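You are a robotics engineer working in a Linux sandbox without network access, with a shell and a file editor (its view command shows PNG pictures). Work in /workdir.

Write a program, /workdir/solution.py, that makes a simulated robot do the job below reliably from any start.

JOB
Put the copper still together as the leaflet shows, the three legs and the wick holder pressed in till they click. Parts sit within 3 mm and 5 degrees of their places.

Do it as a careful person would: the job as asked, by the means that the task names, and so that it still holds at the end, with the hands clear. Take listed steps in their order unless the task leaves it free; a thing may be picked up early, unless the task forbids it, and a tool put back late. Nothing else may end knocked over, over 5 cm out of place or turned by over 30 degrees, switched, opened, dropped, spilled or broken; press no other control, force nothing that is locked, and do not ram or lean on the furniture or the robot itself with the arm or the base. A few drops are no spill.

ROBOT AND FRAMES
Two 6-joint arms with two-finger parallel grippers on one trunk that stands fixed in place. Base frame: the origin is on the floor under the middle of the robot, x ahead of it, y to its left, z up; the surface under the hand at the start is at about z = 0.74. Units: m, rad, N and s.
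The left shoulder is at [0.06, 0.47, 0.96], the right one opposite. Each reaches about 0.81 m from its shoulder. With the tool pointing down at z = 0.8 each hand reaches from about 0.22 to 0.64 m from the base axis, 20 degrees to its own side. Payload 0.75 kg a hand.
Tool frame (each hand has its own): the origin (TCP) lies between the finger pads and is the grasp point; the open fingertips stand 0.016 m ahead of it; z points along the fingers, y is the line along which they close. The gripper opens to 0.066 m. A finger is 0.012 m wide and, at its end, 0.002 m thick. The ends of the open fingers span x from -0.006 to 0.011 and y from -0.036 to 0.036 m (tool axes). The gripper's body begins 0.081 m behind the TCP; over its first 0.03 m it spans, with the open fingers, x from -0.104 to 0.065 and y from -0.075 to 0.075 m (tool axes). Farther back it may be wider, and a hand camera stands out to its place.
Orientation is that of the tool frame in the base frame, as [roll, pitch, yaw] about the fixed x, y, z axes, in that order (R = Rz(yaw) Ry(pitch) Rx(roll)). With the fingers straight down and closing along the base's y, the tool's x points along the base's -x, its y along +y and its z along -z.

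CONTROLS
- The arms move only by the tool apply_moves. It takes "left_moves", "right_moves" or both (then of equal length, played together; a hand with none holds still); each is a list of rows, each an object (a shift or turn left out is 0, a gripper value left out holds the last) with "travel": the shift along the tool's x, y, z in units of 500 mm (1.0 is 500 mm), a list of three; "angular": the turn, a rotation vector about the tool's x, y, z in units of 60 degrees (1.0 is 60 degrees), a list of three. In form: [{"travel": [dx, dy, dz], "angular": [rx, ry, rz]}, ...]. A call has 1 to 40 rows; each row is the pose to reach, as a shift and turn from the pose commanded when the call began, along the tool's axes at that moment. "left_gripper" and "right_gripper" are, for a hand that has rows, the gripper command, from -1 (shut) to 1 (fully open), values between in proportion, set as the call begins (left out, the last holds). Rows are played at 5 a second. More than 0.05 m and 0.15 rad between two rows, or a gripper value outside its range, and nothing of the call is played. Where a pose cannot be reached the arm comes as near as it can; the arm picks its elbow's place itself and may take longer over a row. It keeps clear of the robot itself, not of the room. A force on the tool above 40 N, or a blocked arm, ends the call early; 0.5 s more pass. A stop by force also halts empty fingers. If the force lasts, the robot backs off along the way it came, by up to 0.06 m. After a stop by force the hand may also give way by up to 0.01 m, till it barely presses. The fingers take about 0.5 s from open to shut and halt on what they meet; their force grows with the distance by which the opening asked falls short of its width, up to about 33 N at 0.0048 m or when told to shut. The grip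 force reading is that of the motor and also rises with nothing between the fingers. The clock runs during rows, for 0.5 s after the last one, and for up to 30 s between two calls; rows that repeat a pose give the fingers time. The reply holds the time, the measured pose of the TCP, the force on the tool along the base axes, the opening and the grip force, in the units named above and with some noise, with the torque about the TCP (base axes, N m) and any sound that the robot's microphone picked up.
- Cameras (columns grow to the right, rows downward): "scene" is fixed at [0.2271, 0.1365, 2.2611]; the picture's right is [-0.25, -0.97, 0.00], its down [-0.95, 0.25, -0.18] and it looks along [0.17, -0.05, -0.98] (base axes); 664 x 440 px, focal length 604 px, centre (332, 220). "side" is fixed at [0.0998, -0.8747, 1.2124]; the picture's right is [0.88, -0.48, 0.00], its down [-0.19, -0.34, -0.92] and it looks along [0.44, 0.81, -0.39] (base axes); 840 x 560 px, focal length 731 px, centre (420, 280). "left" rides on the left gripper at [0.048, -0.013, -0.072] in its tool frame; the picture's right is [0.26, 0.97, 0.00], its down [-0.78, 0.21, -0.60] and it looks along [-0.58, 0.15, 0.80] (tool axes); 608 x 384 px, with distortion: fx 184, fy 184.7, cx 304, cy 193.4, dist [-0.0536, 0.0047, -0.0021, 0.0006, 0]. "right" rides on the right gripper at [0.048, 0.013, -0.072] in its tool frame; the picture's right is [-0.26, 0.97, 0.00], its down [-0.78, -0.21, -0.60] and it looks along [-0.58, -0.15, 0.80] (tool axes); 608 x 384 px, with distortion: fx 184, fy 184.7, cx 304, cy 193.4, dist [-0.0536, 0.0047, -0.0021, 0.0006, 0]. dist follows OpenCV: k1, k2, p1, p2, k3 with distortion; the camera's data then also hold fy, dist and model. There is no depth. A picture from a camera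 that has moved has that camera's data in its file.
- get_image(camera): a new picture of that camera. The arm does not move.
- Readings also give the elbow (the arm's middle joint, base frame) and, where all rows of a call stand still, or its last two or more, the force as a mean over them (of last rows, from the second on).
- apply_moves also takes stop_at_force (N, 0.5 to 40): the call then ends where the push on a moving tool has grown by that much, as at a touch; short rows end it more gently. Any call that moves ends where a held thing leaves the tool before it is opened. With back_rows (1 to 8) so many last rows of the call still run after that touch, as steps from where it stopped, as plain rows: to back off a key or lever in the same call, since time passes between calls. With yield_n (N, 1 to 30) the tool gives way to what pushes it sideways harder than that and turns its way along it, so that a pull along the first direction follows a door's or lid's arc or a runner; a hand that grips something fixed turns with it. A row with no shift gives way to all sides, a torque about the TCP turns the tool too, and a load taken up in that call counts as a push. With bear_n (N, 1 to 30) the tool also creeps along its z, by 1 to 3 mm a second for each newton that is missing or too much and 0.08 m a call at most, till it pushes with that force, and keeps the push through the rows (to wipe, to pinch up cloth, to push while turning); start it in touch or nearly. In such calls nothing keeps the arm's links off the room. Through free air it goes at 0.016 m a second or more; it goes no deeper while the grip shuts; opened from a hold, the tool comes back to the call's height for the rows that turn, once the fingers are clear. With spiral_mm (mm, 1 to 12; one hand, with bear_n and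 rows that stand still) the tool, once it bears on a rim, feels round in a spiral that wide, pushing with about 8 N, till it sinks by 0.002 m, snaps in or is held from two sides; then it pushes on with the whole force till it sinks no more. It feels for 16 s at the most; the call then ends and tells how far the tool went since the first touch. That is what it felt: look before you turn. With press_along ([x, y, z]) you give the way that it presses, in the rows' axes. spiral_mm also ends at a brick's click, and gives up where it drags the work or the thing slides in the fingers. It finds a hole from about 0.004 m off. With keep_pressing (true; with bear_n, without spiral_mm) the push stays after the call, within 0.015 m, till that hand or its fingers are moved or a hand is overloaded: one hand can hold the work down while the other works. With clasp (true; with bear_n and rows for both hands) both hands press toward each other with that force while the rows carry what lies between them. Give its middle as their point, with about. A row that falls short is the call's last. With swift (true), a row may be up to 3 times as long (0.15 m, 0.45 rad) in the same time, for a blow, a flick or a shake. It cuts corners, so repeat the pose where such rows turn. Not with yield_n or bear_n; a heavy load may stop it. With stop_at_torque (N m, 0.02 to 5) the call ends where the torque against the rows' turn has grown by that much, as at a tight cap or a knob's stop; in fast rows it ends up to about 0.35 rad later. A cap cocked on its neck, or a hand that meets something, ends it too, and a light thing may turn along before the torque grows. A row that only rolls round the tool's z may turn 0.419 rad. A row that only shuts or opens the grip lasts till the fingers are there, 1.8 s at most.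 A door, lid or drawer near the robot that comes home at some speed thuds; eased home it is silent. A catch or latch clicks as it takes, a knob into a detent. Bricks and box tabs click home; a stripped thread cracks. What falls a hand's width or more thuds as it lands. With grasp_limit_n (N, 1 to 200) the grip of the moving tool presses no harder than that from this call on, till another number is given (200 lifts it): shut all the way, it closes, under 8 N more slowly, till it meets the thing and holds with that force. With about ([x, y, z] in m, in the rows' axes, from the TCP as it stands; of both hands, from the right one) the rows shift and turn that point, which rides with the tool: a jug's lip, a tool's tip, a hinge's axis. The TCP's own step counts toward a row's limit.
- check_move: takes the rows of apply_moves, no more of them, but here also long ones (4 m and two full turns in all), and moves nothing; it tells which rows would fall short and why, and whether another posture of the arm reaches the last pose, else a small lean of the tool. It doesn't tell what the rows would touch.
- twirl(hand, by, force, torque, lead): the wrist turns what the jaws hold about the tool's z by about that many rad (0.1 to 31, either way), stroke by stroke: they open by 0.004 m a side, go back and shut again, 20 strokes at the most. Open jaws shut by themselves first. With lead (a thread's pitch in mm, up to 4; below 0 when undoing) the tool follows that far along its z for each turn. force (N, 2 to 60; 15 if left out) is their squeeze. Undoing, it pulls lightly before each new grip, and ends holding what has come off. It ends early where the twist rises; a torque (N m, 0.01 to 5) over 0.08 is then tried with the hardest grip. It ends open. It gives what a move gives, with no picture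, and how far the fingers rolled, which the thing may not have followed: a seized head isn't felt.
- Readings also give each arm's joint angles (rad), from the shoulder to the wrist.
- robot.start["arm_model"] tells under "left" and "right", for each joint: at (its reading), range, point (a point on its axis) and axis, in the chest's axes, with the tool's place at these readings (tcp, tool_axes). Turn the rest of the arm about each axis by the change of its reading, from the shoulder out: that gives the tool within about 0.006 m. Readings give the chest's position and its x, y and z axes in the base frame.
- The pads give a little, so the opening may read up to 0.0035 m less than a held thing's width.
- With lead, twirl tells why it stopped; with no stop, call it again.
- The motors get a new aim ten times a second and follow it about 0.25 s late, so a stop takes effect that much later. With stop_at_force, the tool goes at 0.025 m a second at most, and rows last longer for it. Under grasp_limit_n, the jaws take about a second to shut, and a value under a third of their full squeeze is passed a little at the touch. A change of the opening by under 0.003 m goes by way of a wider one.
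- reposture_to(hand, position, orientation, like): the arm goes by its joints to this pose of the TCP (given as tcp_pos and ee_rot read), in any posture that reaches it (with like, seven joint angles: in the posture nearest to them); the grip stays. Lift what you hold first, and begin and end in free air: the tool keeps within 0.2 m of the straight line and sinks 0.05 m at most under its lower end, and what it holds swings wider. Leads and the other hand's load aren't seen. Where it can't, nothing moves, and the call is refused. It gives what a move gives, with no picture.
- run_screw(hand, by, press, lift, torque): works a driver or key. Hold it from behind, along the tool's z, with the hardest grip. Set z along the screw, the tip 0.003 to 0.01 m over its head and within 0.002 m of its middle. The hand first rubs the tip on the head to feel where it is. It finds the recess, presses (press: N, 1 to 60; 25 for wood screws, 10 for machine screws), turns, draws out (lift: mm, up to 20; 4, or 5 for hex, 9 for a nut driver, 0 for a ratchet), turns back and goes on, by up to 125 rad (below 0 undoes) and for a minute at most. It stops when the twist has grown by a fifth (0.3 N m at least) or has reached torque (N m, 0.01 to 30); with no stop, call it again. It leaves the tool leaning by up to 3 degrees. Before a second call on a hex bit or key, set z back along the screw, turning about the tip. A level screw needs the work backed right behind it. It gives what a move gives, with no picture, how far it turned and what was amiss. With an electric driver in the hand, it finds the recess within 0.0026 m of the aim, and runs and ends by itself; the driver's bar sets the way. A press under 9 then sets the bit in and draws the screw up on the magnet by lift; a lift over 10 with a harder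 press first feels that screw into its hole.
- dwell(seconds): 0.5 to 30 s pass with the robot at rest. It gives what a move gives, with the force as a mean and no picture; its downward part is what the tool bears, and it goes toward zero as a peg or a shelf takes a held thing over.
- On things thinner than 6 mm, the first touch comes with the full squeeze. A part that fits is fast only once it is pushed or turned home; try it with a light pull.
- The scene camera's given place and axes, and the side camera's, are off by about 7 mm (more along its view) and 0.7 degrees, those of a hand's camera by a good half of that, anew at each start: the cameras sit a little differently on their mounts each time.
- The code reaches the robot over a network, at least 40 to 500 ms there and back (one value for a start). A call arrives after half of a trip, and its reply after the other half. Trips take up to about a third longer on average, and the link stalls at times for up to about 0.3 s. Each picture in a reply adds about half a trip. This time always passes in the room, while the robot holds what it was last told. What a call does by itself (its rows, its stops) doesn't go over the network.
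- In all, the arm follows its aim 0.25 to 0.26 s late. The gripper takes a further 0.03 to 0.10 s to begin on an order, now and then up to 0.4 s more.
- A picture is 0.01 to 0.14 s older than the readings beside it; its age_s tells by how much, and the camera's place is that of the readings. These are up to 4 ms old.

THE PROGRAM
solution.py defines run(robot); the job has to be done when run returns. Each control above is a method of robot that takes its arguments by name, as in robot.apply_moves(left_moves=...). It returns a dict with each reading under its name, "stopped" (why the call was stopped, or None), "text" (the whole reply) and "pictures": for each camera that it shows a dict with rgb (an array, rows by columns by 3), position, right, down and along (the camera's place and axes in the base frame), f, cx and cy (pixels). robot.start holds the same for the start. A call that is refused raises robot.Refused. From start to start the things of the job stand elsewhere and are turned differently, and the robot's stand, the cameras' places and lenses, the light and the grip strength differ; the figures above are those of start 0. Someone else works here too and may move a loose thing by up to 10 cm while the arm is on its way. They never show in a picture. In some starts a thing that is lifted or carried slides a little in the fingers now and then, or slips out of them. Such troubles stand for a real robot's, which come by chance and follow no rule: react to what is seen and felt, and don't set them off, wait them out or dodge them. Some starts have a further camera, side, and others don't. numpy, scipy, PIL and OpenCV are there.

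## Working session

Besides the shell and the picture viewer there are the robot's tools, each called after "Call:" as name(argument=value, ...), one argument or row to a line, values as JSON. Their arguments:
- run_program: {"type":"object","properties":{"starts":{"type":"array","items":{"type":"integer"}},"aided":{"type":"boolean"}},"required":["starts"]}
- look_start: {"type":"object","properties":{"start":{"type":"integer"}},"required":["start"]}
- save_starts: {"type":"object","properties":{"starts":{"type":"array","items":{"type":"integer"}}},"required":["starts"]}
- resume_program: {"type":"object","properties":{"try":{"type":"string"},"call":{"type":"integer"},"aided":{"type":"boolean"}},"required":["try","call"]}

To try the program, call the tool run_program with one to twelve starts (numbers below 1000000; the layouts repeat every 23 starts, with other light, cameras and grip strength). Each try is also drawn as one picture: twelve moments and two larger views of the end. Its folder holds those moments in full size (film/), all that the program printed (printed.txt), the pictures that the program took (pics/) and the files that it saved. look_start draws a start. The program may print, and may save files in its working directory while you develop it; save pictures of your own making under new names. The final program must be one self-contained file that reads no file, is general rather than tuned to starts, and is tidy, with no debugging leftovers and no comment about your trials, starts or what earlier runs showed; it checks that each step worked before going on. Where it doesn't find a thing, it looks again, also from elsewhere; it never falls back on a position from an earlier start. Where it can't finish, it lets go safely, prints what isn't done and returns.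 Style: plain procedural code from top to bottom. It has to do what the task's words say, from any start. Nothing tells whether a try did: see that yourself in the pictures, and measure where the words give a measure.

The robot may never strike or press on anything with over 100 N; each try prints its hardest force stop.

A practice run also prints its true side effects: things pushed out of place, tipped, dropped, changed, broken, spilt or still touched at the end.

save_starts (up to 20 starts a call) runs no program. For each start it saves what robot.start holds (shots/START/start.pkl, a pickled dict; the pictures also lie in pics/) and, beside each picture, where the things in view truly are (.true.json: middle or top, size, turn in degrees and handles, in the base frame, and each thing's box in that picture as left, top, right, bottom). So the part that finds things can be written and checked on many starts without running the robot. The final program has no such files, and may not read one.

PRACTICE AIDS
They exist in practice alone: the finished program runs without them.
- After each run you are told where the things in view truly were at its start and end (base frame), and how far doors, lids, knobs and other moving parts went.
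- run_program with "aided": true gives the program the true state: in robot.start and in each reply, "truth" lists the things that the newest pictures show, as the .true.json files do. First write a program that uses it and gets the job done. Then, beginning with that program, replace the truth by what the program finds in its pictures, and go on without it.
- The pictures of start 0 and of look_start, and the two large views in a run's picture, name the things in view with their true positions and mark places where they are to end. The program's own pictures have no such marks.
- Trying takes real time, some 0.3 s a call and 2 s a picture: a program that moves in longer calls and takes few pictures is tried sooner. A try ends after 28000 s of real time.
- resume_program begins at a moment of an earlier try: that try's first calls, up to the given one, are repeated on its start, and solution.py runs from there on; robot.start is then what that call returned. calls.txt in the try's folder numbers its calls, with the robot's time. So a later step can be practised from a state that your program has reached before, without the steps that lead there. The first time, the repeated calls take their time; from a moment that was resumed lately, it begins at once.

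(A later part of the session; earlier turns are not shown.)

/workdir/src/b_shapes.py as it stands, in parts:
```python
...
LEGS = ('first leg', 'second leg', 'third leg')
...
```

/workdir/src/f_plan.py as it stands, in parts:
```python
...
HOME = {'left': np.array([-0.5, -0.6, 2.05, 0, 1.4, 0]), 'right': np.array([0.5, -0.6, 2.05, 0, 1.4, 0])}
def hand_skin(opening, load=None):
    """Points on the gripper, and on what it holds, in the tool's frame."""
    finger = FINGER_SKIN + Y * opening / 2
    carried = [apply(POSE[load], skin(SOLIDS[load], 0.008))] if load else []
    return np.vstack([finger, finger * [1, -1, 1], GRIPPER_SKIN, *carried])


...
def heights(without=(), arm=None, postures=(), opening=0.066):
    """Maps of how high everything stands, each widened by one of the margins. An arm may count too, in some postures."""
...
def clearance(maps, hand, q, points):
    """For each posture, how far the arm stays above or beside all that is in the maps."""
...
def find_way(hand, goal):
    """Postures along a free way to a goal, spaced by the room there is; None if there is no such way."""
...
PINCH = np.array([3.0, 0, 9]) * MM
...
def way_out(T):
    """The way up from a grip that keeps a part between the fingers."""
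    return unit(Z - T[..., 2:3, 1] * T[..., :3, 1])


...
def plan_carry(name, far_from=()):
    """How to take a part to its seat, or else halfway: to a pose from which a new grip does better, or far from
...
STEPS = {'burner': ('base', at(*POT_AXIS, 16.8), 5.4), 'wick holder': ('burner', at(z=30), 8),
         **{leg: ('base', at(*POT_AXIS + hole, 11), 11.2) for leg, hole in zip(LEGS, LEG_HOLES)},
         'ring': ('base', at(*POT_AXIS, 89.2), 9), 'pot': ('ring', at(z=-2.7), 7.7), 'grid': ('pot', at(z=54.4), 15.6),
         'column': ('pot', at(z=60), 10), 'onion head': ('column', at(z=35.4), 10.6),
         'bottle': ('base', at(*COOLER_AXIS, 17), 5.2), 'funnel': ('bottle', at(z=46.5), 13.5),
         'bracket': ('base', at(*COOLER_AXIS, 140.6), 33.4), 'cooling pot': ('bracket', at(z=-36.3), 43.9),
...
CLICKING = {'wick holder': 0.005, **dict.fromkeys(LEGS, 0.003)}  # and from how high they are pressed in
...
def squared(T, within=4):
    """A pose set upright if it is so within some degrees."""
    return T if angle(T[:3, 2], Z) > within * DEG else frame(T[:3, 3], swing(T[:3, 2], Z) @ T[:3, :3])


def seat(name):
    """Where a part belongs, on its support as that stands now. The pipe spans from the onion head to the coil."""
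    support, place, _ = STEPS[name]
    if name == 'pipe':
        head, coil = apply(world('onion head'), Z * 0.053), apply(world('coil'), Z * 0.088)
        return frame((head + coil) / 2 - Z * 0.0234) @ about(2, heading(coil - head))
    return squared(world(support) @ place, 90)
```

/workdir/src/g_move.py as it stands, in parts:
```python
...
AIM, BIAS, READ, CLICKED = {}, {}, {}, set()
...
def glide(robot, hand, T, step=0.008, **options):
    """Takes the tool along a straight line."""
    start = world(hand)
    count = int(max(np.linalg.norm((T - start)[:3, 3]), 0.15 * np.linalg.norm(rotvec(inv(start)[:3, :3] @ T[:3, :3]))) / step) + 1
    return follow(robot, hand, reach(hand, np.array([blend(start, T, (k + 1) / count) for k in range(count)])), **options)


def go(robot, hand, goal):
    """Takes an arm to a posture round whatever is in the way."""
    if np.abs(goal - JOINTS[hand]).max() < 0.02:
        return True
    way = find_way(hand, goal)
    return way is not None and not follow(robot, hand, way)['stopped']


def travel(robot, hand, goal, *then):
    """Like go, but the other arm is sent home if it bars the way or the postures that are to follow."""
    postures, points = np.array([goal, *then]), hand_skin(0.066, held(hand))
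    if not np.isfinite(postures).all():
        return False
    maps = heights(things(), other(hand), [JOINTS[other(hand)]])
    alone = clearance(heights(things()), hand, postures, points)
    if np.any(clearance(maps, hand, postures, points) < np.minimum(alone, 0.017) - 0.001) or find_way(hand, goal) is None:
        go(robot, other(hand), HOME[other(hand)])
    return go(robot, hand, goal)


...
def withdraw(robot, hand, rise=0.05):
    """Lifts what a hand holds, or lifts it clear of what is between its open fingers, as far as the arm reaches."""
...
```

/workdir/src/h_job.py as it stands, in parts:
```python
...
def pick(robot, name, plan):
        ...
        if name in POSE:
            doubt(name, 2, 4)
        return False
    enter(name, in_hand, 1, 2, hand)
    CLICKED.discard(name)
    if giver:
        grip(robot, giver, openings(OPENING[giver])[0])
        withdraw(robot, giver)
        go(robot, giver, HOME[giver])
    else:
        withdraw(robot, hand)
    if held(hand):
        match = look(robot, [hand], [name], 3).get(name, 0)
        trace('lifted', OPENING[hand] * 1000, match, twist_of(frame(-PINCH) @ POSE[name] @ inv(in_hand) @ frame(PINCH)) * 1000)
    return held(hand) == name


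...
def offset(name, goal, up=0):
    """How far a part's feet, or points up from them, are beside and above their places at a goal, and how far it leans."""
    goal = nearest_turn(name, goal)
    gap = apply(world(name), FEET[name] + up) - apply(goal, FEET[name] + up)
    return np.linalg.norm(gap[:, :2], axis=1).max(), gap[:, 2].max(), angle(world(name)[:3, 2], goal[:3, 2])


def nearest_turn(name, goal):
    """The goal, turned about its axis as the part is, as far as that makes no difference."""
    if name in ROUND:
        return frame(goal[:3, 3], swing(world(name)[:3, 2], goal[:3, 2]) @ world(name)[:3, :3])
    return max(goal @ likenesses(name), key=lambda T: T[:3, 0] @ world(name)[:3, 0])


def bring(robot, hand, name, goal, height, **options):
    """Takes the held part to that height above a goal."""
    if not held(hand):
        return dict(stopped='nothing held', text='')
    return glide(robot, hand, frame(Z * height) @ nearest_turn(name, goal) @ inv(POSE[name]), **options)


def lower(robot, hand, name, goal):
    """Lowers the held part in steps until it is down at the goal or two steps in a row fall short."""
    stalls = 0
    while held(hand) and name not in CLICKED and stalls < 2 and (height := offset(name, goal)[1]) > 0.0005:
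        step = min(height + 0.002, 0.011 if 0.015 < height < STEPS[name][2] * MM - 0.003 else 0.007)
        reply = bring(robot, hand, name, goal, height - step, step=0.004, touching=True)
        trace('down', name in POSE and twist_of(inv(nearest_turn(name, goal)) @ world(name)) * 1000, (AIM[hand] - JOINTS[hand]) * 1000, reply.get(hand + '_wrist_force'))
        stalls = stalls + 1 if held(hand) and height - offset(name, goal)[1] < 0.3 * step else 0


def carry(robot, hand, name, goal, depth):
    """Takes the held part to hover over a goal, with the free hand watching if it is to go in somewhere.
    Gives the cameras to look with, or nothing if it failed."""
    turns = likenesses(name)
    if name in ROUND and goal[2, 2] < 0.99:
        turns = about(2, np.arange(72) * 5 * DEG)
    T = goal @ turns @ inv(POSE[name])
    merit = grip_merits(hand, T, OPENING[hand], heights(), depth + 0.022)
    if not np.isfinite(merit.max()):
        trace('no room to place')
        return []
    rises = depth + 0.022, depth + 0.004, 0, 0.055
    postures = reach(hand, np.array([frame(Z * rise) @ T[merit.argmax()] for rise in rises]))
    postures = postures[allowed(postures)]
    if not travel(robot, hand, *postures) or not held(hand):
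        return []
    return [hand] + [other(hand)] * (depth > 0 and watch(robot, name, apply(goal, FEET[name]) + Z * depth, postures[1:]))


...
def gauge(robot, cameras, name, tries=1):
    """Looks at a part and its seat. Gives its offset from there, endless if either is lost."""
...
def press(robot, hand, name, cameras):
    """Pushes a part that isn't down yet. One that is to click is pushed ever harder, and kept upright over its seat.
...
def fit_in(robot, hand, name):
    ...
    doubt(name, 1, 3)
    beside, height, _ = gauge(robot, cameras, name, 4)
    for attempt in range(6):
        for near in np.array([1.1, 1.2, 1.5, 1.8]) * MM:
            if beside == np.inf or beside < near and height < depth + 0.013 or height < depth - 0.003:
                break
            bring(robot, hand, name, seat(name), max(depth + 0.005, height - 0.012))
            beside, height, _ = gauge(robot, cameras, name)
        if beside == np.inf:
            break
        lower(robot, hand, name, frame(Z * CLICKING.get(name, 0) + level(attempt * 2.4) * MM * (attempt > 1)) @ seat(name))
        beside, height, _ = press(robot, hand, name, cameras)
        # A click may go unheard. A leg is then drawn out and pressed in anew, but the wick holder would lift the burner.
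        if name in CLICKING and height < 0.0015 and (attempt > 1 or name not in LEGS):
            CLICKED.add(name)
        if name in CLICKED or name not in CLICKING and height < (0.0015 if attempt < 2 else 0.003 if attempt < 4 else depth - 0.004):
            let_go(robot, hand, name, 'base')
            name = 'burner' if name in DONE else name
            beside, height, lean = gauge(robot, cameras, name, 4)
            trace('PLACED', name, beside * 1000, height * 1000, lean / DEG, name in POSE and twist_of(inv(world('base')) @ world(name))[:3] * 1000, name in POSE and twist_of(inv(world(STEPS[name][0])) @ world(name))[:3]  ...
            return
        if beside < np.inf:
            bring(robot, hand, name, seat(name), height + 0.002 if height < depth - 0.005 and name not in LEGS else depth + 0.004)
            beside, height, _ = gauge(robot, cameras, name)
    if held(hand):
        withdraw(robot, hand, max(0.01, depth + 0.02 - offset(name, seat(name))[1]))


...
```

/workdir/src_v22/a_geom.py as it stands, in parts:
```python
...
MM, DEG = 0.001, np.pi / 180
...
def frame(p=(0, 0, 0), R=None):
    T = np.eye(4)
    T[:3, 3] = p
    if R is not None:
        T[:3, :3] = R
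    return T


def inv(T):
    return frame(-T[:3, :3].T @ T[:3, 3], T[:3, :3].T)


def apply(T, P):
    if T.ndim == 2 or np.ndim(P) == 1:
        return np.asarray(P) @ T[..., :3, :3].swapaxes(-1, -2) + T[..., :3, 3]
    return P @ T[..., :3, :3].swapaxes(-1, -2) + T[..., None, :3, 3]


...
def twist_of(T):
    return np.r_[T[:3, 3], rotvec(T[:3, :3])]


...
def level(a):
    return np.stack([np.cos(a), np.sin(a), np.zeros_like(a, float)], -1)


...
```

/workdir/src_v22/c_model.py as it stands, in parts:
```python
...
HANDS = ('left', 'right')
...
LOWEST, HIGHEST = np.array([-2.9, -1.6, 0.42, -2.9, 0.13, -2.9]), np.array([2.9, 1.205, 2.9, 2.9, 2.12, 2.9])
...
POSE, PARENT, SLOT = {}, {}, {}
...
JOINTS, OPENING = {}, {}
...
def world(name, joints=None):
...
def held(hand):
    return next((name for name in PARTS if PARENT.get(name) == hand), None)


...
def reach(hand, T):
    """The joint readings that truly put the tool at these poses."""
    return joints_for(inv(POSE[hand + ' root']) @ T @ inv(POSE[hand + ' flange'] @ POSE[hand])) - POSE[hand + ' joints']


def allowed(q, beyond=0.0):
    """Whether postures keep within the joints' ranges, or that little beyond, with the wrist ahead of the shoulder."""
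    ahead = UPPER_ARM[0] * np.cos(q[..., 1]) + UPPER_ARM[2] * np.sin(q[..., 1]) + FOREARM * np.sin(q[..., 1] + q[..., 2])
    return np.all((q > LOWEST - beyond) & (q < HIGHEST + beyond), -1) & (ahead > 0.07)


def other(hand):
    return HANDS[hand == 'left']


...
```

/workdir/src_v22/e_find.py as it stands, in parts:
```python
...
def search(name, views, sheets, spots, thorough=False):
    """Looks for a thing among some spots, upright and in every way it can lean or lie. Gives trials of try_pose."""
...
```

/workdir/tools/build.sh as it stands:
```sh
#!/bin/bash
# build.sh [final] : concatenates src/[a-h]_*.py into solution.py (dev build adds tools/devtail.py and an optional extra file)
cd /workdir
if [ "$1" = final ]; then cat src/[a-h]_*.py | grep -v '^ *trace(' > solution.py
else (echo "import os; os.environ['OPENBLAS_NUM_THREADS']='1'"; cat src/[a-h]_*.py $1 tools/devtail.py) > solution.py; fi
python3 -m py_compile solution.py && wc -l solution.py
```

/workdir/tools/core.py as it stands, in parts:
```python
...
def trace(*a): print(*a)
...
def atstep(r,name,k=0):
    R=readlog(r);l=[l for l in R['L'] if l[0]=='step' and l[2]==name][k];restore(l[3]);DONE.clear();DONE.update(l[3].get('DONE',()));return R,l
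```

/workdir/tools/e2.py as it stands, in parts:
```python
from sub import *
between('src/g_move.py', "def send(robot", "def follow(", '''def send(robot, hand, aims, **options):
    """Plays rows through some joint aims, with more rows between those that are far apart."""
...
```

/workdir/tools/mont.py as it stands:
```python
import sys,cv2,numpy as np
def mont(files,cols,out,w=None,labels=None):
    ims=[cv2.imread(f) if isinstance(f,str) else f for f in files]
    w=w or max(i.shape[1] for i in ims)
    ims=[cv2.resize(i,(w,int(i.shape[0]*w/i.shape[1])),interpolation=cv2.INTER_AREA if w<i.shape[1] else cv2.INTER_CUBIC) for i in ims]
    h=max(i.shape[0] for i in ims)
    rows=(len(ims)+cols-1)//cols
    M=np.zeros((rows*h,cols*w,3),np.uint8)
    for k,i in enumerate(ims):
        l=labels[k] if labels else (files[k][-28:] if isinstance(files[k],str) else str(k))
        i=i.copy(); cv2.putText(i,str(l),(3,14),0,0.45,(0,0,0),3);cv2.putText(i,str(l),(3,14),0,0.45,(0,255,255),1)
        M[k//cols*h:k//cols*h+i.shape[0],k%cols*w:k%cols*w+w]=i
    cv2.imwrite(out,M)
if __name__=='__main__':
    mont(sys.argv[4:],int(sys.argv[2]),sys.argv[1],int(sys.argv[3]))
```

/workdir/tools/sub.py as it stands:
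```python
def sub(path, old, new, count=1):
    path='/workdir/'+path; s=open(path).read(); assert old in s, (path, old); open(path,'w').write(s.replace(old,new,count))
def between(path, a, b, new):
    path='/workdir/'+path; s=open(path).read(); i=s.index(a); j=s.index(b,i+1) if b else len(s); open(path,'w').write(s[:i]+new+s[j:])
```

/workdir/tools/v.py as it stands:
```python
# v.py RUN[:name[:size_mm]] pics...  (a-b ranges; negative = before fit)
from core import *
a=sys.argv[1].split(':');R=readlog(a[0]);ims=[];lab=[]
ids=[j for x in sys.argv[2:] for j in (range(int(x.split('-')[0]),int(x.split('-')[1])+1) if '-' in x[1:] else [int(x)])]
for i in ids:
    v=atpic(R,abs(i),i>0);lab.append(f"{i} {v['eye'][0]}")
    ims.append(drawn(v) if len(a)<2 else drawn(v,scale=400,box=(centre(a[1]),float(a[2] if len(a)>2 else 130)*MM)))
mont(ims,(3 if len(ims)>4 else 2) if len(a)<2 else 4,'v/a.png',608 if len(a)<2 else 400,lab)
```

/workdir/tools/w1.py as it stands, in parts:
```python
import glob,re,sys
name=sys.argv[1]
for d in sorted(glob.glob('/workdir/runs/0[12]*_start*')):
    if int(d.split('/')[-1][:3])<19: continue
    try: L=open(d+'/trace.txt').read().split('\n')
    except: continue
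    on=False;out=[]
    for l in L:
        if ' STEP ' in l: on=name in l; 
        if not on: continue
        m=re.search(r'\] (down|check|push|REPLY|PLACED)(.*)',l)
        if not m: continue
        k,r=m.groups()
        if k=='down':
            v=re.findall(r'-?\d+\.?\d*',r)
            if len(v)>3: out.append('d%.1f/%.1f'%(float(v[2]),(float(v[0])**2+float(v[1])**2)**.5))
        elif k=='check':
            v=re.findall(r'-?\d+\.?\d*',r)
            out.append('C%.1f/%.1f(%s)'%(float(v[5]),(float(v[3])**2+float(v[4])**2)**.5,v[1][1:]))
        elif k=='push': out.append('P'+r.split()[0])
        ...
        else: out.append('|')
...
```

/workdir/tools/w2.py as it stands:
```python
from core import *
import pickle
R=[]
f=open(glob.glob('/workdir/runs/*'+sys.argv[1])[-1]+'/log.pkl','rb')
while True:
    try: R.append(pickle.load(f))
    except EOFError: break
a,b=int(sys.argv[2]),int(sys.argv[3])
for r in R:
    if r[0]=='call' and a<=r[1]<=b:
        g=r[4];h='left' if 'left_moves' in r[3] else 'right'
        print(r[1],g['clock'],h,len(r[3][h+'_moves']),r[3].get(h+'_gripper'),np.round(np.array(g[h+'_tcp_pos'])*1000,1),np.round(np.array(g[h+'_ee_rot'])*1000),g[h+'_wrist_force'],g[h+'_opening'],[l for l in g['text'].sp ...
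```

View /workdir/v/a.png

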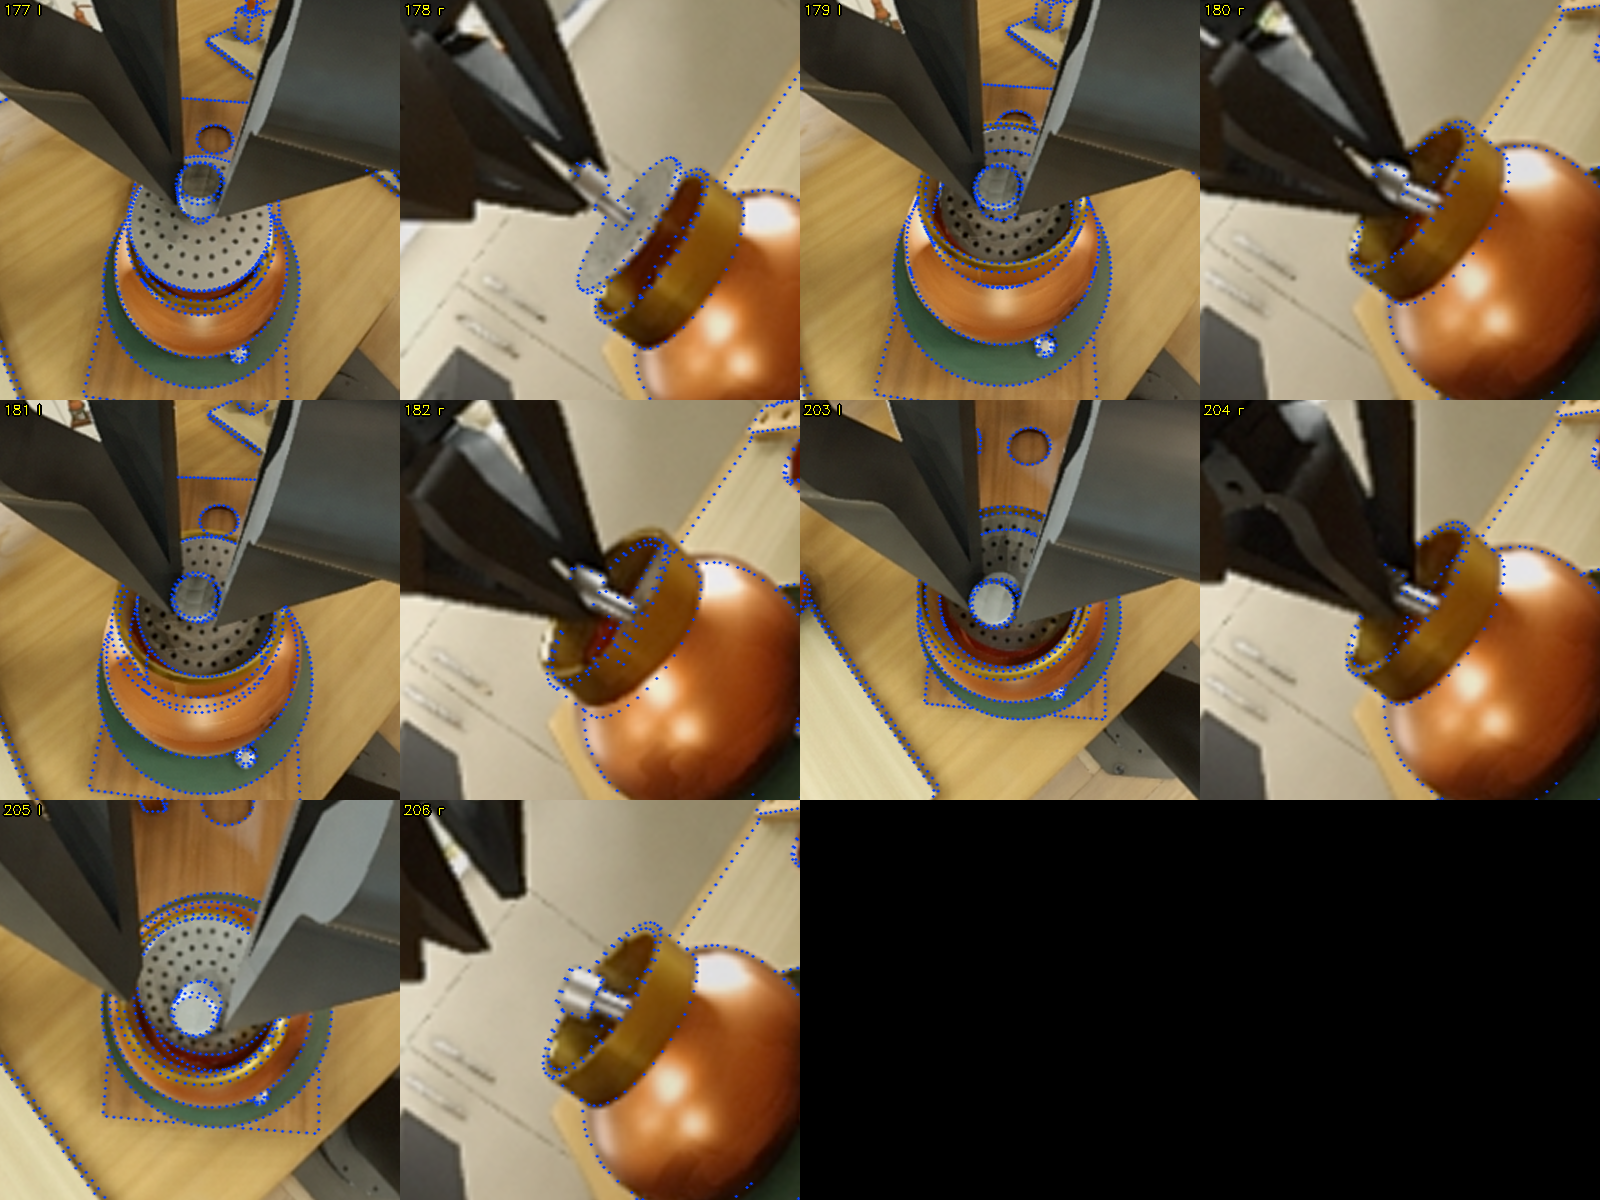

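```bash
cd /workdir/tools; export OPENBLAS_NUM_THREADS=1; cat > t116.py <<'E'
from core import *
R,l=atstep('025_start116','grid',1)
name='grid'
print(JOINTS, OPENING, LOWEST, HIGHEST)
for h in HANDS: print(h, world(h)[:3,3], world(h)[:3,2], clearance(heights(),h,JOINTS[h][None],hand_skin(OPENING[h])))
plan=plan_carry(name)
hand,G=plan['hand'],plan['grip']
def above(rise):
    T = squared(world(name)) @ G
    T[:3, 3] = apply(world(name), apply(G, PINCH)) - T[:3, :3] @ PINCH + rise * way_out(T)
    return T
over,down=reach(hand,above(.05)),reach(hand,above(0))
print(over,down,above(0))
print('other home',find_way(other(hand),HOME[other(hand)]) is not None, 'way', find_way(hand,over) is not None, 'home', find_way(hand,HOME[hand]) is not None)
for h in HANDS: print(h, clearance(heights((),other(h),[JOINTS[other(h)]]),h,np.array([JOINTS[h]]),hand_skin(OPENING[h])))
print(clearance(heights((),other(hand),[JOINTS[other(hand)]]),hand,np.array([over,down]),hand_skin(0.03)))
E
python3 t116.py; python3 w2.py 025_start116 390 412
```

```text
{'left': array([-0.9 ,  0.92,  0.5 , -0.01,  2.13,  0.12]), 'right': array([ 0.59,  0.4 ,  1.72,  1.21,  0.98, -1.13])} {'left': 0.0219, 'right': 0.0658} [-2.9  -1.6   0.42 -2.9   0.13 -2.9 ] [2.9  1.21 2.9  2.9  2.12 2.9 ]
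left [0.37 0.09 0.95] [-0.24  0.35 -0.91] [0.03]
right [ 0.39 -0.07  0.95] [-0.18  0.82 -0.54] [0.03]
plan grid left -6.436936178584471 False
[-0.9   0.69  0.87 -0.02  1.85  0.11] [-0.9   0.7   1.01 -0.02  1.69  0.1 ] [[-0.55  0.82 -0.15  0.36]
 [ 0.79  0.57  0.24  0.09]
 [ 0.28  0.01 -0.96  0.91]
 [ 0.    0.    0.    1.  ]]
other home False way False home False
left [-0.05]
right [-0.12]
[0.02 0.  ]
392 711.0 left 3 None [360.4  85.3 941.3] [-3084.    14.  2148.] [-7.5, 9.4, -1.4] 0.0129 []
395 713.7 left 3 None [362.   83.4 936.2] [-3086.    21.  2150.] [1.1, 0.4, 3.5] 0.0129 []
396 715.3 left 4 None [361.4  82.9 933.1] [-3085.    25.  2148.] [7.7, -7.5, 1.5] 0.0129 []
397 716.9 left 4 None [360.6  83.4 929.8] [-3091.    23.  2149.] [1.1, -0.8, 9.8] 0.0129 []
398 718.5 left 4 None [361.4  83.4 928.1] [-3090.    28.  2147.] [0.5, -0.2, 11.2] 0.0129 []
399 720.0 left 4 None [361.3  83.5 925.5] [-3089.    30.  2149.] [0.2, -1.0, 8.8] 0.0129 []
400 721.4 left 3 None [361.3  83.6 920.6] [-3089.    24.  2148.] [0.4, 0.0, 6.6] 0.0129 []
401 723.0 left 4 None [360.5  84.4 918.7] [-3089.    19.  2149.] [1.3, -0.6, 16.9] 0.0129 []
402 724.5 left 4 None [360.4  84.9 918.4] [-3089.    19.  2149.] [0.5, 0.8, 13.8] 0.0129 []
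403 725.8 left 2 None [360.4  85.2 918. ] [-3089.    17.  2149.] [-0.6, 1.3, 13.7] 0.0129 []
406 731.0 left 5 None [364.3  78.8 920.5] [-3101.   -93.  2140.] [-5.5, 8.4, 2.3] 0.0129 []
409 738.5 left 13 None [366.2  78.8 916.1] [-3073.  -386.  2109.] [-11.6, 14.9, 5.8] 0.0129 []
410 740.1 left 4 None [366.   79.2 916.3] [-3075.  -379.  2110.] [9.5, -13.3, 6.3] 0.0129 []
```

```bash
cd /workdir/tools; export OPENBLAS_NUM_THREADS=1; cat > w8.py <<'E'
from core import *
import re
rows=[]
for d in sorted(glob.glob('/workdir/runs/02[0-9]_*')+glob.glob('/workdir/runs/019_*')):
    if not os.path.exists(d+'/trace.txt'): continue
    name=None;cur=None
    for l in open(d+'/trace.txt'):
        t=l.split('] ',1)[1].strip()
        if t.startswith('STEP'):
            name=t[5:];cur=dict(run=d[-12:],name=name,downs=[],checks=0,after=0,placed=None,pre=None);rows.append(cur)
        elif cur is None: continue
        elif t.startswith('check'):
            v=np.array(re.search(r'\[(.*)\]',t).group(1).split(),float)
            if not cur['downs']: cur['pre']=v
            else:
                cur['after']+=1
                if cur['after']==1: cur['first']=v
        elif t.startswith('down [') and cur['after']==0 and cur['pre'] is not None:
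            cur['downs'].append(np.array(re.search(r'\[(.*?)\]',t).group(1).split(),float))
        elif t.startswith('down [') and cur['after']>0: cur['again']=True
        elif t.startswith('PLACED'): cur['placed']=t
out=[]
for r in rows:
    if not r['downs']: continue
    depth=STEPS[r['name']][2];seq=[r['pre']]+r['downs']
    above=[s for s in seq if s[2]>depth+0.3];below=[s for s in seq if s[2]<=depth+0.3]
    a=above[-1] if above else seq[0];b=below[0] if below else seq[-1]
    out.append((r['name'],np.hypot(*a[:2]),np.hypot(*b[:2]),bool(r.get('again')),r['run'],len(above),a[2]-depth))
import collections
for lo,hi in ((0,1),(1,1.5),(1.5,2),(2,2.5),(2.5,3),(3,99)):
    for k,lab in ((1,'before'),(2,'after')):
        s=[o for o in out if lo<=o[k]<hi];print(lab,lo,hi,len(s),sum(o[3] for o in s),end='   | ')
    print()
for n in STEPS:
    s=[o for o in out if o[0]==n];print(n,len(s),'again',sum(o[3] for o in s),'before>1.8',sum(o[1]>1.8 for o in s),'of these again',sum(o[3] for o in s if o[1]>1.8), 'after>1.8',sum(o[2]>1.8 for o in s),sum(o[3] for o in s if o[2]>1.8))
E
python3 w8.py
```

```text
before 0 1 456 23   | after 0 1 499 24   | 
before 1 1.5 247 18   | after 1 1.5 191 14   | 
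before 1.5 2 67 8   | after 1.5 2 64 7   | 
before 2 2.5 17 5   | after 2 2.5 27 7   | 
before 2.5 3 6 3   | after 2.5 3 13 8   | 
before 3 99 16 12   | after 3 99 15 9   | 
burner 60 again 3 before>1.8 6 of these again 1 after>1.8 5 2
wick holder 56 again 3 before>1.8 6 of these again 0 after>1.8 5 0
first leg 51 again 4 before>1.8 5 of these again 3 after>1.8 7 2
second leg 52 again 0 before>1.8 2 of these again 0 after>1.8 8 0
third leg 51 again 4 before>1.8 4 of these again 2 after>1.8 8 3
ring 50 again 2 before>1.8 1 of these again 0 after>1.8 0 0
pot 49 again 3 before>1.8 4 of these again 1 after>1.8 4 2
grid 47 again 2 before>1.8 2 of these again 2 after>1.8 3 1
column 46 again 1 before>1.8 1 of these again 0 after>1.8 1 0
onion head 45 again 2 before>1.8 3 of these again 0 after>1.8 2 0
bottle 45 again 4 before>1.8 4 of these again 3 after>1.8 6 3
funnel 45 again 0 before>1.8 0 of these again 0 after>1.8 6 0
bracket 43 again 19 before>1.8 3 of these again 3 after>1.8 5 4
cooling pot 42 again 4 before>1.8 5 of these again 1 after>1.8 1 1
coil 51 again 16 before>1.8 9 of these again 8 after>1.8 11 9
pipe 39 again 2 before>1.8 1 of these again 0 after>1.8 1 0
thermometer 37 again 0 before>1.8 1 of these again 0 after>1.8 0 0
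```

```bash
cd /workdir/tools; export OPENBLAS_NUM_THREADS=1; cat > w9.py <<'E'
from core import *
import re
rows=[]
for d in sorted(glob.glob('/workdir/runs/02[0-9]_*')+glob.glob('/workdir/runs/019_*')):
    if not os.path.exists(d+'/trace.txt'): continue
    cur=None
    for l in open(d+'/trace.txt'):
        t=l.split('] ',1)[1].strip()
        if t.startswith('STEP'):
            cur=dict(run=d[-12:],name=t[5:],seq=[],down=False,n=l.split(']')[0]);rows.append(cur)
        elif cur is None: continue
        elif t.startswith('check'):
            v=np.array(re.search(r'\[(.*)\]',t).group(1).split(),float)
            if cur['down']: cur['seq'].append(f"({np.hypot(*v[:2]):.0f},{v[2]:.0f},{np.hypot(*v[3:5])/17.45:.0f}°)");cur['lean']=max(cur.get('lean',0),np.hypot(*v[3:5])/17.45)
            cur['pre']=True
        elif t.startswith('down [') and cur.get('pre'):
            if cur['seq'] and cur['seq'][-1]!='|': cur['seq'].append('|');cur['again']=True
            cur['down']=True
        elif t.startswith('push'): cur['seq'].append('p')
        elif t.startswith('PLACED'): cur['seq'].append('PLACED')
for r in rows:
    if r.get('again') and r.get('lean',0)>4.5: print(r['run'],r['n'],r['name'],''.join(r['seq'])[:260])
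E
python3 w9.py
```

```text
/019_start59 [98 p41 305s burner (2,3,5°)(2,12,0°)(2,9,0°)(1,12,0°)|(1,-0,0°)(0,1,0°)PLACED
/019_start66 [113 p52 254s first leg (1,10,1°)p(1,3,5°)p(1,1,6°)p(1,1,8°)p(1,2,11°)(1,4,0°)|(0,1,0°)(1,1,0°)PLACED
/020_start77 [411 p183 930s bottle (4,6,1°)(2,10,0°)(2,11,0°)(1,11,1°)|(2,4,5°)p(1,3,5°)(1,8,0°)|(1,0,1°)(1,0,1°)PLACED
023_start102 [563 p234 984s bottle (2,4,5°)(3,10,1°)(1,10,0°)|(2,6,1°)(1,10,0°)|(1,4,1°)p(2,0,1°)(2,0,1°)PLACED
025_start116 [279 p124 536s ring (0,3,5°)p(0,2,5°)(2,9,0°)(0,13,0°)|(1,7,1°)p(1,3,1°)(1,5,0°)|(1,-0,0°)(1,-0,0°)PLACED
025_start116 [375 p170 674s grid (4,3,6°)(8,7,17°)|(1,6,7°)p(1,5,7°)(1,5,7°)|(1,5,8°)p(1,4,8°)(1,4,8°)|(1,4,8°)p(1,3,9°)(1,3,9°)|(1,3,9°)p(2,2,9°)(3,2,24°)PLACED
025_start120 [277 p123 443s pot (4,5,6°)(0,11,1°)|(1,-0,0°)(1,-0,0°)PLACED
025_start150 [447 p183 823s onion head (2,8,4°)p(2,8,5°)(2,13,0°)(2,17,0°)(1,17,0°)|(0,1,0°)(0,0,0°)PLACED
```

```bash
cd /workdir; grep -n "def reach" -A14 src/*.py; grep -n "def allowed" -A6 src/*.py; grep -n "def joints_for" -A32 src/*.py; cat tools/res.py; cat tools/sub.py
```

```text
src/c_model.py:128:def reach(hand, T):
src/c_model.py-129-    """The joint readings that truly put the tool at these poses."""
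src/c_model.py-130-    return joints_for(inv(POSE[hand + ' root']) @ T @ inv(POSE[hand + ' flange'] @ POSE[hand])) - POSE[hand + ' joints']
src/c_model.py-131-
src/c_model.py-132-
src/c_model.py-133-def allowed(q, beyond=0.0):
src/c_model.py-134-    """Whether postures keep within the joints' ranges, or that little beyond, with the wrist ahead of the shoulder."""
src/c_model.py-135-    ahead = UPPER_ARM[0] * np.cos(q[..., 1]) + UPPER_ARM[2] * np.sin(q[..., 1]) + FOREARM * np.sin(q[..., 1] + q[..., 2])
src/c_model.py-136-    return np.all((q > LOWEST - beyond) & (q < HIGHEST + beyond), -1) & (ahead > 0.07)
src/c_model.py-137-
src/c_model.py-138-
src/c_model.py-139-def other(hand):
src/c_model.py-140-    return HANDS[hand == 'left']
src/c_model.py-141-
src/c_model.py-142-
src/c_model.py:133:def allowed(q, beyond=0.0):
src/c_model.py-134-    """Whether postures keep within the joints' ranges, or that little beyond, with the wrist ahead of the shoulder."""
src/c_model.py-135-    ahead = UPPER_ARM[0] * np.cos(q[..., 1]) + UPPER_ARM[2] * np.sin(q[..., 1]) + FOREARM * np.sin(q[..., 1] + q[..., 2])
src/c_model.py-136-    return np.all((q > LOWEST - beyond) & (q < HIGHEST + beyond), -1) & (ahead > 0.07)
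src/c_model.py-137-
src/c_model.py-138-
src/c_model.py-139-def other(hand):
src/c_model.py:19:def joints_for(T):
src/c_model.py-20-    """Joint angles for tool poses seen from the shoulder, elbow up; not a number where out of reach."""
src/c_model.py-21-    wrist = T[..., :3, 3] - WRIST_TO_TCP * T[..., :3, 2]
src/c_model.py-22-    out, up, upper = np.hypot(wrist[..., 0], wrist[..., 1]), wrist[..., 2], np.linalg.norm(UPPER_ARM)
src/c_model.py-23-    crook = np.arctan2(UPPER_ARM[0], UPPER_ARM[2])
src/c_model.py-24-    cosine = (out ** 2 + up ** 2 - upper ** 2 - FOREARM ** 2) / (2 * upper * FOREARM)
src/c_model.py-25-    bend = np.arccos(np.where(np.abs(cosine) < 1, cosine, np.nan))
src/c_model.py-26-    lift = np.arctan2(out, up) - np.arctan2(FOREARM * np.sin(bend), upper + FOREARM * np.cos(bend))
src/c_model.py-27-    M = about(1, -lift - bend) @ about(2, -heading(wrist)) @ T
src/c_model.py-28-    return np.stack([heading(wrist), lift - crook, bend + crook, np.arctan2(M[..., 1, 2], M[..., 0, 2]),
src/c_model.py-29-                     np.arccos(np.clip(M[..., 2, 2], -1, 1)), np.arctan2(M[..., 2, 1], -M[..., 2, 0])], -1)
src/c_model.py-30-
src/c_model.py-31-
src/c_model.py-32-def joint_twists(q):
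src/c_model.py-33-    """The twist that each joint gives the tool, as columns, in the shoulder's frame."""
src/c_model.py-34-    upper, fore, tool = links(q)
src/c_model.py-35-    wrist = apply(fore, Z * FOREARM)
src/c_model.py-36-    axes = np.array([Z, upper[:3, 1], upper[:3, 1], fore[:3, 2], (fore @ about(2, q[3]))[:3, 1], tool[:3, 2]])
src/c_model.py-37-    return np.c_[cross(np.array([0 * Z, 0 * Z, fore[:3, 3], wrist, wrist, wrist]), axes), axes].T
src/c_model.py-38-
src/c_model.py-39-
src/c_model.py-40-# ---------------------------------------------------------------- what is believed
src/c_model.py-41-# Every thing, camera and arm has a pose in its parent's frame and six entries in one shared covariance.
src/c_model.py-42-# An arm is a chain: root, joints (with their offsets), flange, and the hand itself, whose pose is a passing error.
src/c_model.py-43-
src/c_model.py-44-POSE, PARENT, SLOT = {}, {}, {}
src/c_model.py-45-COV = np.zeros((6 * 38, 6 * 38))
src/c_model.py-46-JOINTS, OPENING = {}, {}
src/c_model.py-47-
src/c_model.py-48-
src/c_model.py-49-def enter(name, T, shifts, turns, parent=None):
src/c_model.py-50-    """Takes a thing into the model afresh, this uncertain (mm, degrees) along and about its own axes."""
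src/c_model.py-51-    k = SLOT.setdefault(name, slice(6 * len(SLOT), 6 * len(SLOT) + 6))
# res.py RUN [index]: lists step boundaries, or writes resume.pkl for one
from core import *
R=readlog(sys.argv[1]);S=[l for l in R['L'] if l[0]=='step']
if len(sys.argv)<3: print([(i,l[1],l[2]) for i,l in enumerate(S)])
else: l=S[int(sys.argv[2])];pickle.dump((l[3],l[1]),open('/workdir/resume.pkl','wb'));print(R['dir'],'call',l[1],l[2],l[5])
def sub(path, old, new, count=1):
    path='/workdir/'+path; s=open(path).read(); assert old in s, (path, old); open(path,'w').write(s.replace(old,new,count))
def between(path, a, b, new):
    path='/workdir/'+path; s=open(path).read(); i=s.index(a); j=s.index(b,i+1) if b else len(s); open(path,'w').write(s[:i]+new+s[j:])
```

```bash
cd /workdir; cp -r src src_v23; cd tools; export OPENBLAS_NUM_THREADS=1; cat > e1.py <<'E'
from sub import *
sub('src/g_move.py','''def travel(robot''','''def go_home(robot, hand):
    """Takes an arm out of the way. Where it is too near the other one for that, it first draws back along its fingers."""
    for _ in range(3):
        if go(robot, hand, HOME[hand]):
            return
        back = world(hand) @ frame(-0.05 * Z)
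        postures = np.array([JOINTS[hand], reach(hand, back)])
        if allowed(postures[1]):
            here, there = clearance(heights(), hand, postures, hand_skin(OPENING[hand], held(hand)))
            if there > min(here, 0.005):
                glide(robot, hand, back)


def travel(robot''')
sub('src/g_move.py','''        go(robot, other(hand), HOME[other(hand)])
''','''        go_home(robot, other(hand))
''')
sub('src/h_job.py','''        go(robot, other(hand), HOME[other(hand)])
''','''        go_home(robot, other(hand))
''')
sub('src/h_job.py','''        go(robot, giver, HOME[giver])
''','''        go_home(robot, giver)
''')
between('src/h_job.py','def lower(','def carry(','''def lower(robot, hand, name, goal, mouth=np.inf):
    """Lowers the held part in steps until it is down at the goal or two steps in a row fall short.
    Where it drifts aside above the mouth that it is to enter, it is first brought back."""
    stalls, drifts = 0, 0
    while held(hand) and name not in CLICKED and stalls < 2 and (height := offset(name, goal)[1]) > 0.0005:
        if height > mouth and offset(name, goal)[0] > 0.0019 and drifts < 3:
            drifts += 1
            bring(robot, hand, name, goal, height)
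            trace('drift', name in POSE and twist_of(inv(nearest_turn(name, goal)) @ world(name)) * 1000)
            continue
        step = min(height + 0.002, 0.011 if 0.015 < height < mouth - 0.003 else 0.007)
        reply = bring(robot, hand, name, goal, height - step, step=0.004, touching=True)
        trace('down', name in POSE and twist_of(inv(nearest_turn(name, goal)) @ world(name)) * 1000, (AIM[hand] - JOINTS[hand]) * 1000, reply.get(hand + '_wrist_force'))
        stalls = stalls + 1 if held(hand) and height - offset(name, goal)[1] < 0.3 * step else 0


''')
sub('src/h_job.py','''        if beside == np.inf:
            break
        lower(robot, hand, name, frame(Z * CLICKING.get(name, 0) + level(attempt * 2.4) * MM * (attempt > 1)) @ seat(name))
        beside, height, _ = press(robot, hand, name, cameras)
''','''        if beside == np.inf or not allowed(reach(hand, nearest_turn(name, seat(name)) @ inv(POSE[name])), 0.1):
            break
        short = CLICKING.get(name, 0)
        lower(robot, hand, name, frame(Z * short + level(attempt * 2.4) * MM * (attempt > 1)) @ seat(name), depth - short)
        beside, height, lean = press(robot, hand, name, cameras)
''')
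sub('src/h_job.py','''        if beside < np.inf:
            bring(robot, hand, name, seat(name), height + 0.002 if height < depth - 0.005 and name not in LEGS else depth + 0.004)
            beside, height, _ = gauge(robot, cameras, name)
''','''        if beside == np.inf:
            break
        if lean > 4 * DEG and height < depth - 0.003 and name not in CLICKING:
            withdraw(robot, hand, depth + 0.004 - height)  # wedged askew, it would only twist in the fingers if it were turned
        else:
            bring(robot, hand, name, seat(name), height + 0.002 if height < depth - 0.005 and name not in LEGS else depth + 0.004)
        beside, height, _ = gauge(robot, cameras, name)
''')
E
python3 e1.py; cat > t116.py <<'E'
from core import *
R,l=atstep('025_start116','grid',1)
hand='right'
for k in range(3):
    print('way',find_way(hand,HOME[hand]) is not None)
    back=world(hand)@frame(-0.05*Z);p=np.array([JOINTS[hand],reach(hand,back)]);print(allowed(p[1]),clearance(heights(),hand,p,hand_skin(.066)));JOINTS[hand]=p[1]
E
python3 t116.py; python3 res.py 025_start116
```

```text
way False
True [0.03 0.03]
way True
True [0.03 0.03]
way True
True [0.03 0.03]
[(0, 40, 'burner'), (1, 85, 'wick holder'), (2, 115, 'wick holder'), (3, 162, 'first leg'), (4, 199, 'second leg'), (5, 234, 'third leg'), (6, 279, 'ring'), (7, 340, 'pot'), (8, 375, 'grid'), (9, 441, 'grid'), (10, 442, 'grid'), (11, 443, 'grid'), (12, 444, 'grid'), (13, 445, 'grid'), (14, 446, 'grid'), (15, 447, 'grid'), (16, 448, 'grid'), (17, 449, 'grid')]
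```

```bash
cd /workdir/tools; export OPENBLAS_NUM_THREADS=1; python3 res.py 025_start116 9; cd ..; tools/build.sh; cd tools; python3 w1.py "wick holder" | tail -12; for r in ../runs/025_*; do echo $r snap $(grep -c snap $r/trace.txt) pop $(grep -c "pop" $r/trace.txt) steps $(grep -c STEP $r/trace.txt) $(grep -h REPLY $r/trace.txt | grep -v snap | cut -c1-150 | head -5); done
```

```text
/workdir/runs/025_start116 call 441 grid 769.0
2257 solution.py
024_start113 C20.4/3.0(.53) C12.1/0.6(.53) d7.1/0.3 d5.8/0.7 d4.7/0.4 C4.5/0.7(.52) P6 C3.9/0.7(.52) SNAP P10 C1.5/0.4(.52) C0.4/0.4(.51) |
024_start114 C24.6/2.5(.52) C12.7/1.1(.54) d6.8/0.4 d5.4/0.4 d5.2/1.2 C5.3/0.1(.52) SNAP P6 C0.1/0.2(.49) C0.2/0.2(.53) |
024_start122 d-0.6/0.5 C25.9/2.5(.53) C12.7/0.5(.48) d7.2/0.2 d6.4/1.7 d6.5/2.7 C6.8/2.1(.21) C9.0/1.5(.18) d1.0/0.1 d1.0/0.6 d0.9/0.6 d0.5/1.6 d0.6/1.3 d0.8/1.2 C22.6/5.5(.54) C11.3/2.2(.5) C11.2/1.2(.49) d7.5/2.5 d7.2/5.7 d6.9/3.3 C6.5/2.2(.27) C7.8/1.7(.29) C16.1/4.3(.16) C13.0/0.7(.18) SNAP R
024_start127 d-0.6/0.9 d-0.8/1.0 d-0.8/1.1 d-0.7/1.3 C23.9/2.2(.54) C13.4/2.1(.53) C13.4/1.6(.51) C13.1/1.6(.51) d9.8/2.3 d5.8/0.8 d6.4/2.6 d4.0/1.3 d3.7/1.2 d3.7/1.2 C3.8/0.2(.47) SNAP P6 C0.5/0.1(.51) C0.4/0.0(.53) |
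025_start116 d1.7/0.4 d1.7/0.6 d1.9/1.1 C27.9/1.4(.62) C16.9/2.1(.6) C16.3/2.4(.6) C16.6/2.2(.61) C14.6/1.7(.61) d2.4/0.4 d0.8/0.1 d0.8/0.2 d0.8/0.4 C5.6/0.2(.59) P6 C4.2/0.3(.57) SNAP P10 C0.4/0.2(.55) C-0.4/0.5(.64) |
025_start117 C28.3/1.6(.58) C16.9/1.7(.56) C13.4/0.5(.54) d2.5/0.2 d0.6/0.2 d0.6/0.0 d0.6/0.2 C5.5/0.2(.51) P6 C3.8/0.5(.55) SNAP P10 C0.1/0.2(.54) C0.1/0.6(.66) |
025_start119 C27.2/1.0(.59) C15.3/1.8(.52) C12.8/1.0(.5) d2.8/1.0 d1.5/1.0 d1.4/1.1 C6.3/0.3(.48) P6 C5.1/0.4(.51) SNAP P10 C1.0/0.5(.48) C-0.1/1.1(.64) |
025_start120 C25.8/0.9(.56) C13.4/0.8(.55) d2.5/0.5 d0.7/0.6 d0.5/0.8 C5.4/0.5(.54) P6 C1.9/0.4(.56) SNAP P10 C-0.2/0.4(.55) C-0.6/1.0(.71) |
025_start121 C23.5/2.5(.52) C12.6/0.9(.52) d2.2/1.3 d0.7/0.9 d0.8/1.1 d0.9/1.4 C6.0/0.7(.52) P6 C4.5/0.5(.53) SNAP P10 C-0.2/0.5(.57) C-0.3/1.0(.68) |
025_start133 C18.2/2.7(.53) C13.3/1.9(.56) C9.9/2.8(.55) C16.6/2.6(.56) C14.5/1.9(.55) d3.3/1.6 d1.0/0.3 d0.4/0.4 C5.6/0.1(.56) SNAP P6 C0.4/0.2(.57) C-0.4/1.7(.68) |
025_start145 d-0.8/2.0 d-0.1/1.6 d0.1/1.7 d-1.0/2.1 d0.1/3.1 d0.3/3.3 C24.6/1.8(.51) C13.8/2.1(.48) C14.6/1.6(.49) C14.6/3.1(.5) C13.8/1.2(.5) d2.8/0.4 d1.1/0.8 d1.0/0.8 d1.0/0.8 C6.1/0.6(.44) P6 C2.5/1.3(.34) P10 C0.5/1.1(.46) P14 C0.2/0.6(.46) P18 C-3.6/3.5(.42) C0.1/0.6(.71) |
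025_start150 d0.6/1.6 d-0.3/0.9 d-0.4/0.8 d0.4/1.1 d-0.5/1.6 d-0.7/1.7 C26.2/1.9(.54) C14.0/0.5(.52) d3.4/1.6 d2.1/1.4 d0.5/0.4 C5.5/0.0(.49) P6 C3.4/0.1(.51) SNAP P10 C0.3/0.3(.53) C0.0/1.1(.65) |
../runs/025_start116 snap 4 pop 0 steps 18
../runs/025_start117 snap 4 pop 0 steps 18
../runs/025_start119 snap 4 pop 0 steps 17
../runs/025_start120 snap 4 pop 0 steps 19
../runs/025_start121 snap 4 pop 0 steps 17
../runs/025_start133 snap 4 pop 0 steps 18
../runs/025_start145 snap 3 pop 0 steps 19
../runs/025_start150 snap 4 pop 0 steps 25 [51 p20 137s] REPLY ['stopped in row 8 (left hand): the held thing left the tool; the commanded pose is now the measured one'] [308 p123 619s] REPLY ['stopped in row 9 (left hand): the held thing left the tool; the commanded pose is now the measured one']
```

Call:
resume_program(
  try="025_start116",
  call=441,
  aided=true,
)

```text
start 116: the program ran to its end; ended at 1291 s after 157 calls; force stops 0; side effects: still leg0 on the floor; picture: runs/026_start116/film.png
truly, at the start (base frame, m): still base middle [0.409, 0.047, 0.827], turned -45.0 degrees; spirit burner middle [0.279, 0.301, 0.759], turned -145.0 degrees; pot ring middle [0.375, 0.412, 0.759], turned -90.0 degrees; copper pot middle [0.391, 0.258, 0.783], turned 157.0 degrees; herb grid middle [0.533, 0.409, 0.761], turned -169.0 degrees; herb column middle [0.52, 0.243, 0.771], turned 148.0 degrees; onion head middle [0.52, -0.206, 0.774], turned 103.0 degrees; catch bottle middle [0.575, -0.435, 0.77], turned -135.0 degrees; porcelain funnel middle [0.481, -0.375, 0.766], turned -34.0 degrees; cooler bracket middle [0.312, -0.163, 0.763], turned -85.0 degrees; cooling pot middle [0.384, -0.411, 0.779], turned 61.0 degrees; cooling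 coil middle [0.677, -0.335, 0.784], turned 131.0 degrees; swan neck pipe middle [0.584, -0.256, 0.787], turned -92.0 degrees; thermometer middle [0.754, 0.358, 0.751], turned -80.0 degrees; wick holder middle [0.643, 0.294, 0.752], turned 89.0 degrees; stand leg middle [0.59, 0.445, 0.793], turned -90.0 degrees
truly, at the end (base frame, m): still base middle [0.409, 0.048, 0.827], turned -45.0 degrees; spirit burner middle [0.361, 0.091, 0.777], turned 170.0 degrees; pot ring middle [0.355, 0.075, 0.802], turned -156.0 degrees; copper pot middle [0.404, -0.197, 0.783], turned 148.0 degrees; herb grid middle [0.342, 0.063, 0.792], turned 155.0 degrees; herb column middle [0.52, 0.243, 0.771], turned 148.0 degrees; onion head middle [0.52, -0.206, 0.774], turned 103.0 degrees; catch bottle middle [0.575, -0.435, 0.77], turned -135.0 degrees; porcelain funnel middle [0.481, -0.375, 0.766], turned -34.0 degrees; cooler bracket middle [0.299, -0.173, 0.763], turned -120.0 degrees; cooling pot middle [0.384, -0.411, 0.779], turned 61.0 degrees; cooling coil middle [0.677, -0.335, 0.784], turned 131.0 degrees; swan neck pipe middle [0.584, -0.256, 0.787], turned -92.0 degrees; thermometer middle [0.754, 0.358, 0.751], turned -80.0 degrees; wick holder middle [0.361, 0.091, 0.802], turned -170.0 degrees; stand leg middle [0.311, -0.174, 0.008], turned 56.0 degrees
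Not in place: grid, column, onion head, bottle, funnel, bracket, cooling pot, coil, pipe, thermometer
calls 598 pics 72 cpu 182 wall 1207 mem 425
```

```bash
cd /workdir; cut -c1-200 runs/026_start116/trace.txt | head -70; export OPENBLAS_NUM_THREADS=1;  python3 tools/v.py 026_start116 1-12
```

```text
[441 p0 0s] STEP grid
[441 p0 0s] plan grid left -6.44 False
[446 p1 775s] wider grid 0.15 0.29 4.45
[446 p1 775s] pick grid 0.15 [-13.7   0.9  51.2  -0.2  -0.7   1.7]
[446 p1 775s] review grid 2
[448 p2 780s] wider grid 0.1 0.16 2.83
[450 p3 785s] wider grid 0.05 0.13 4.27
[453 p4 797s] examine grid 8.82 [713.7 646.9 766.9] 1
[459 p7 813s] recognise grid -8 0.02
[459 p7 813s] examine grid 1.5 [732.1 545.9 765.1] 1
[465 p10 826s] recognise grid -9 0.02
[495 p24 912s] askew grid -2.6 [642.7 678.6 831. ]
[501 p27 957s] recognise grid -2 0.26
[503 p28 965s] examine grid 8.38 [718.  659.8 758.3] 1
[509 p31 981s] recognise grid -12 0.03
[509 p31 981s] examine grid 2.93 [696.8 621.8 766.2] 1
[515 p34 993s] recognise grid -11 0.03
[545 p48 1078s] askew grid -2.47 [636.7 667.6 833.9]
[551 p51 1122s] recognise grid 1 0.35
[551 p51 1122s] recognise grid 1 0.36
[554 p52 1133s] examine grid 8.69 [714.1 647.  766.9] 1
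[560 p55 1148s] recognise grid -6 0.02
[590 p69 1236s] askew grid -2.65 [673.4 678.5 838.3]
[596 p72 1280s] recognise grid 1 0.35
[596 p72 1280s] recognise grid 1 0.31
```

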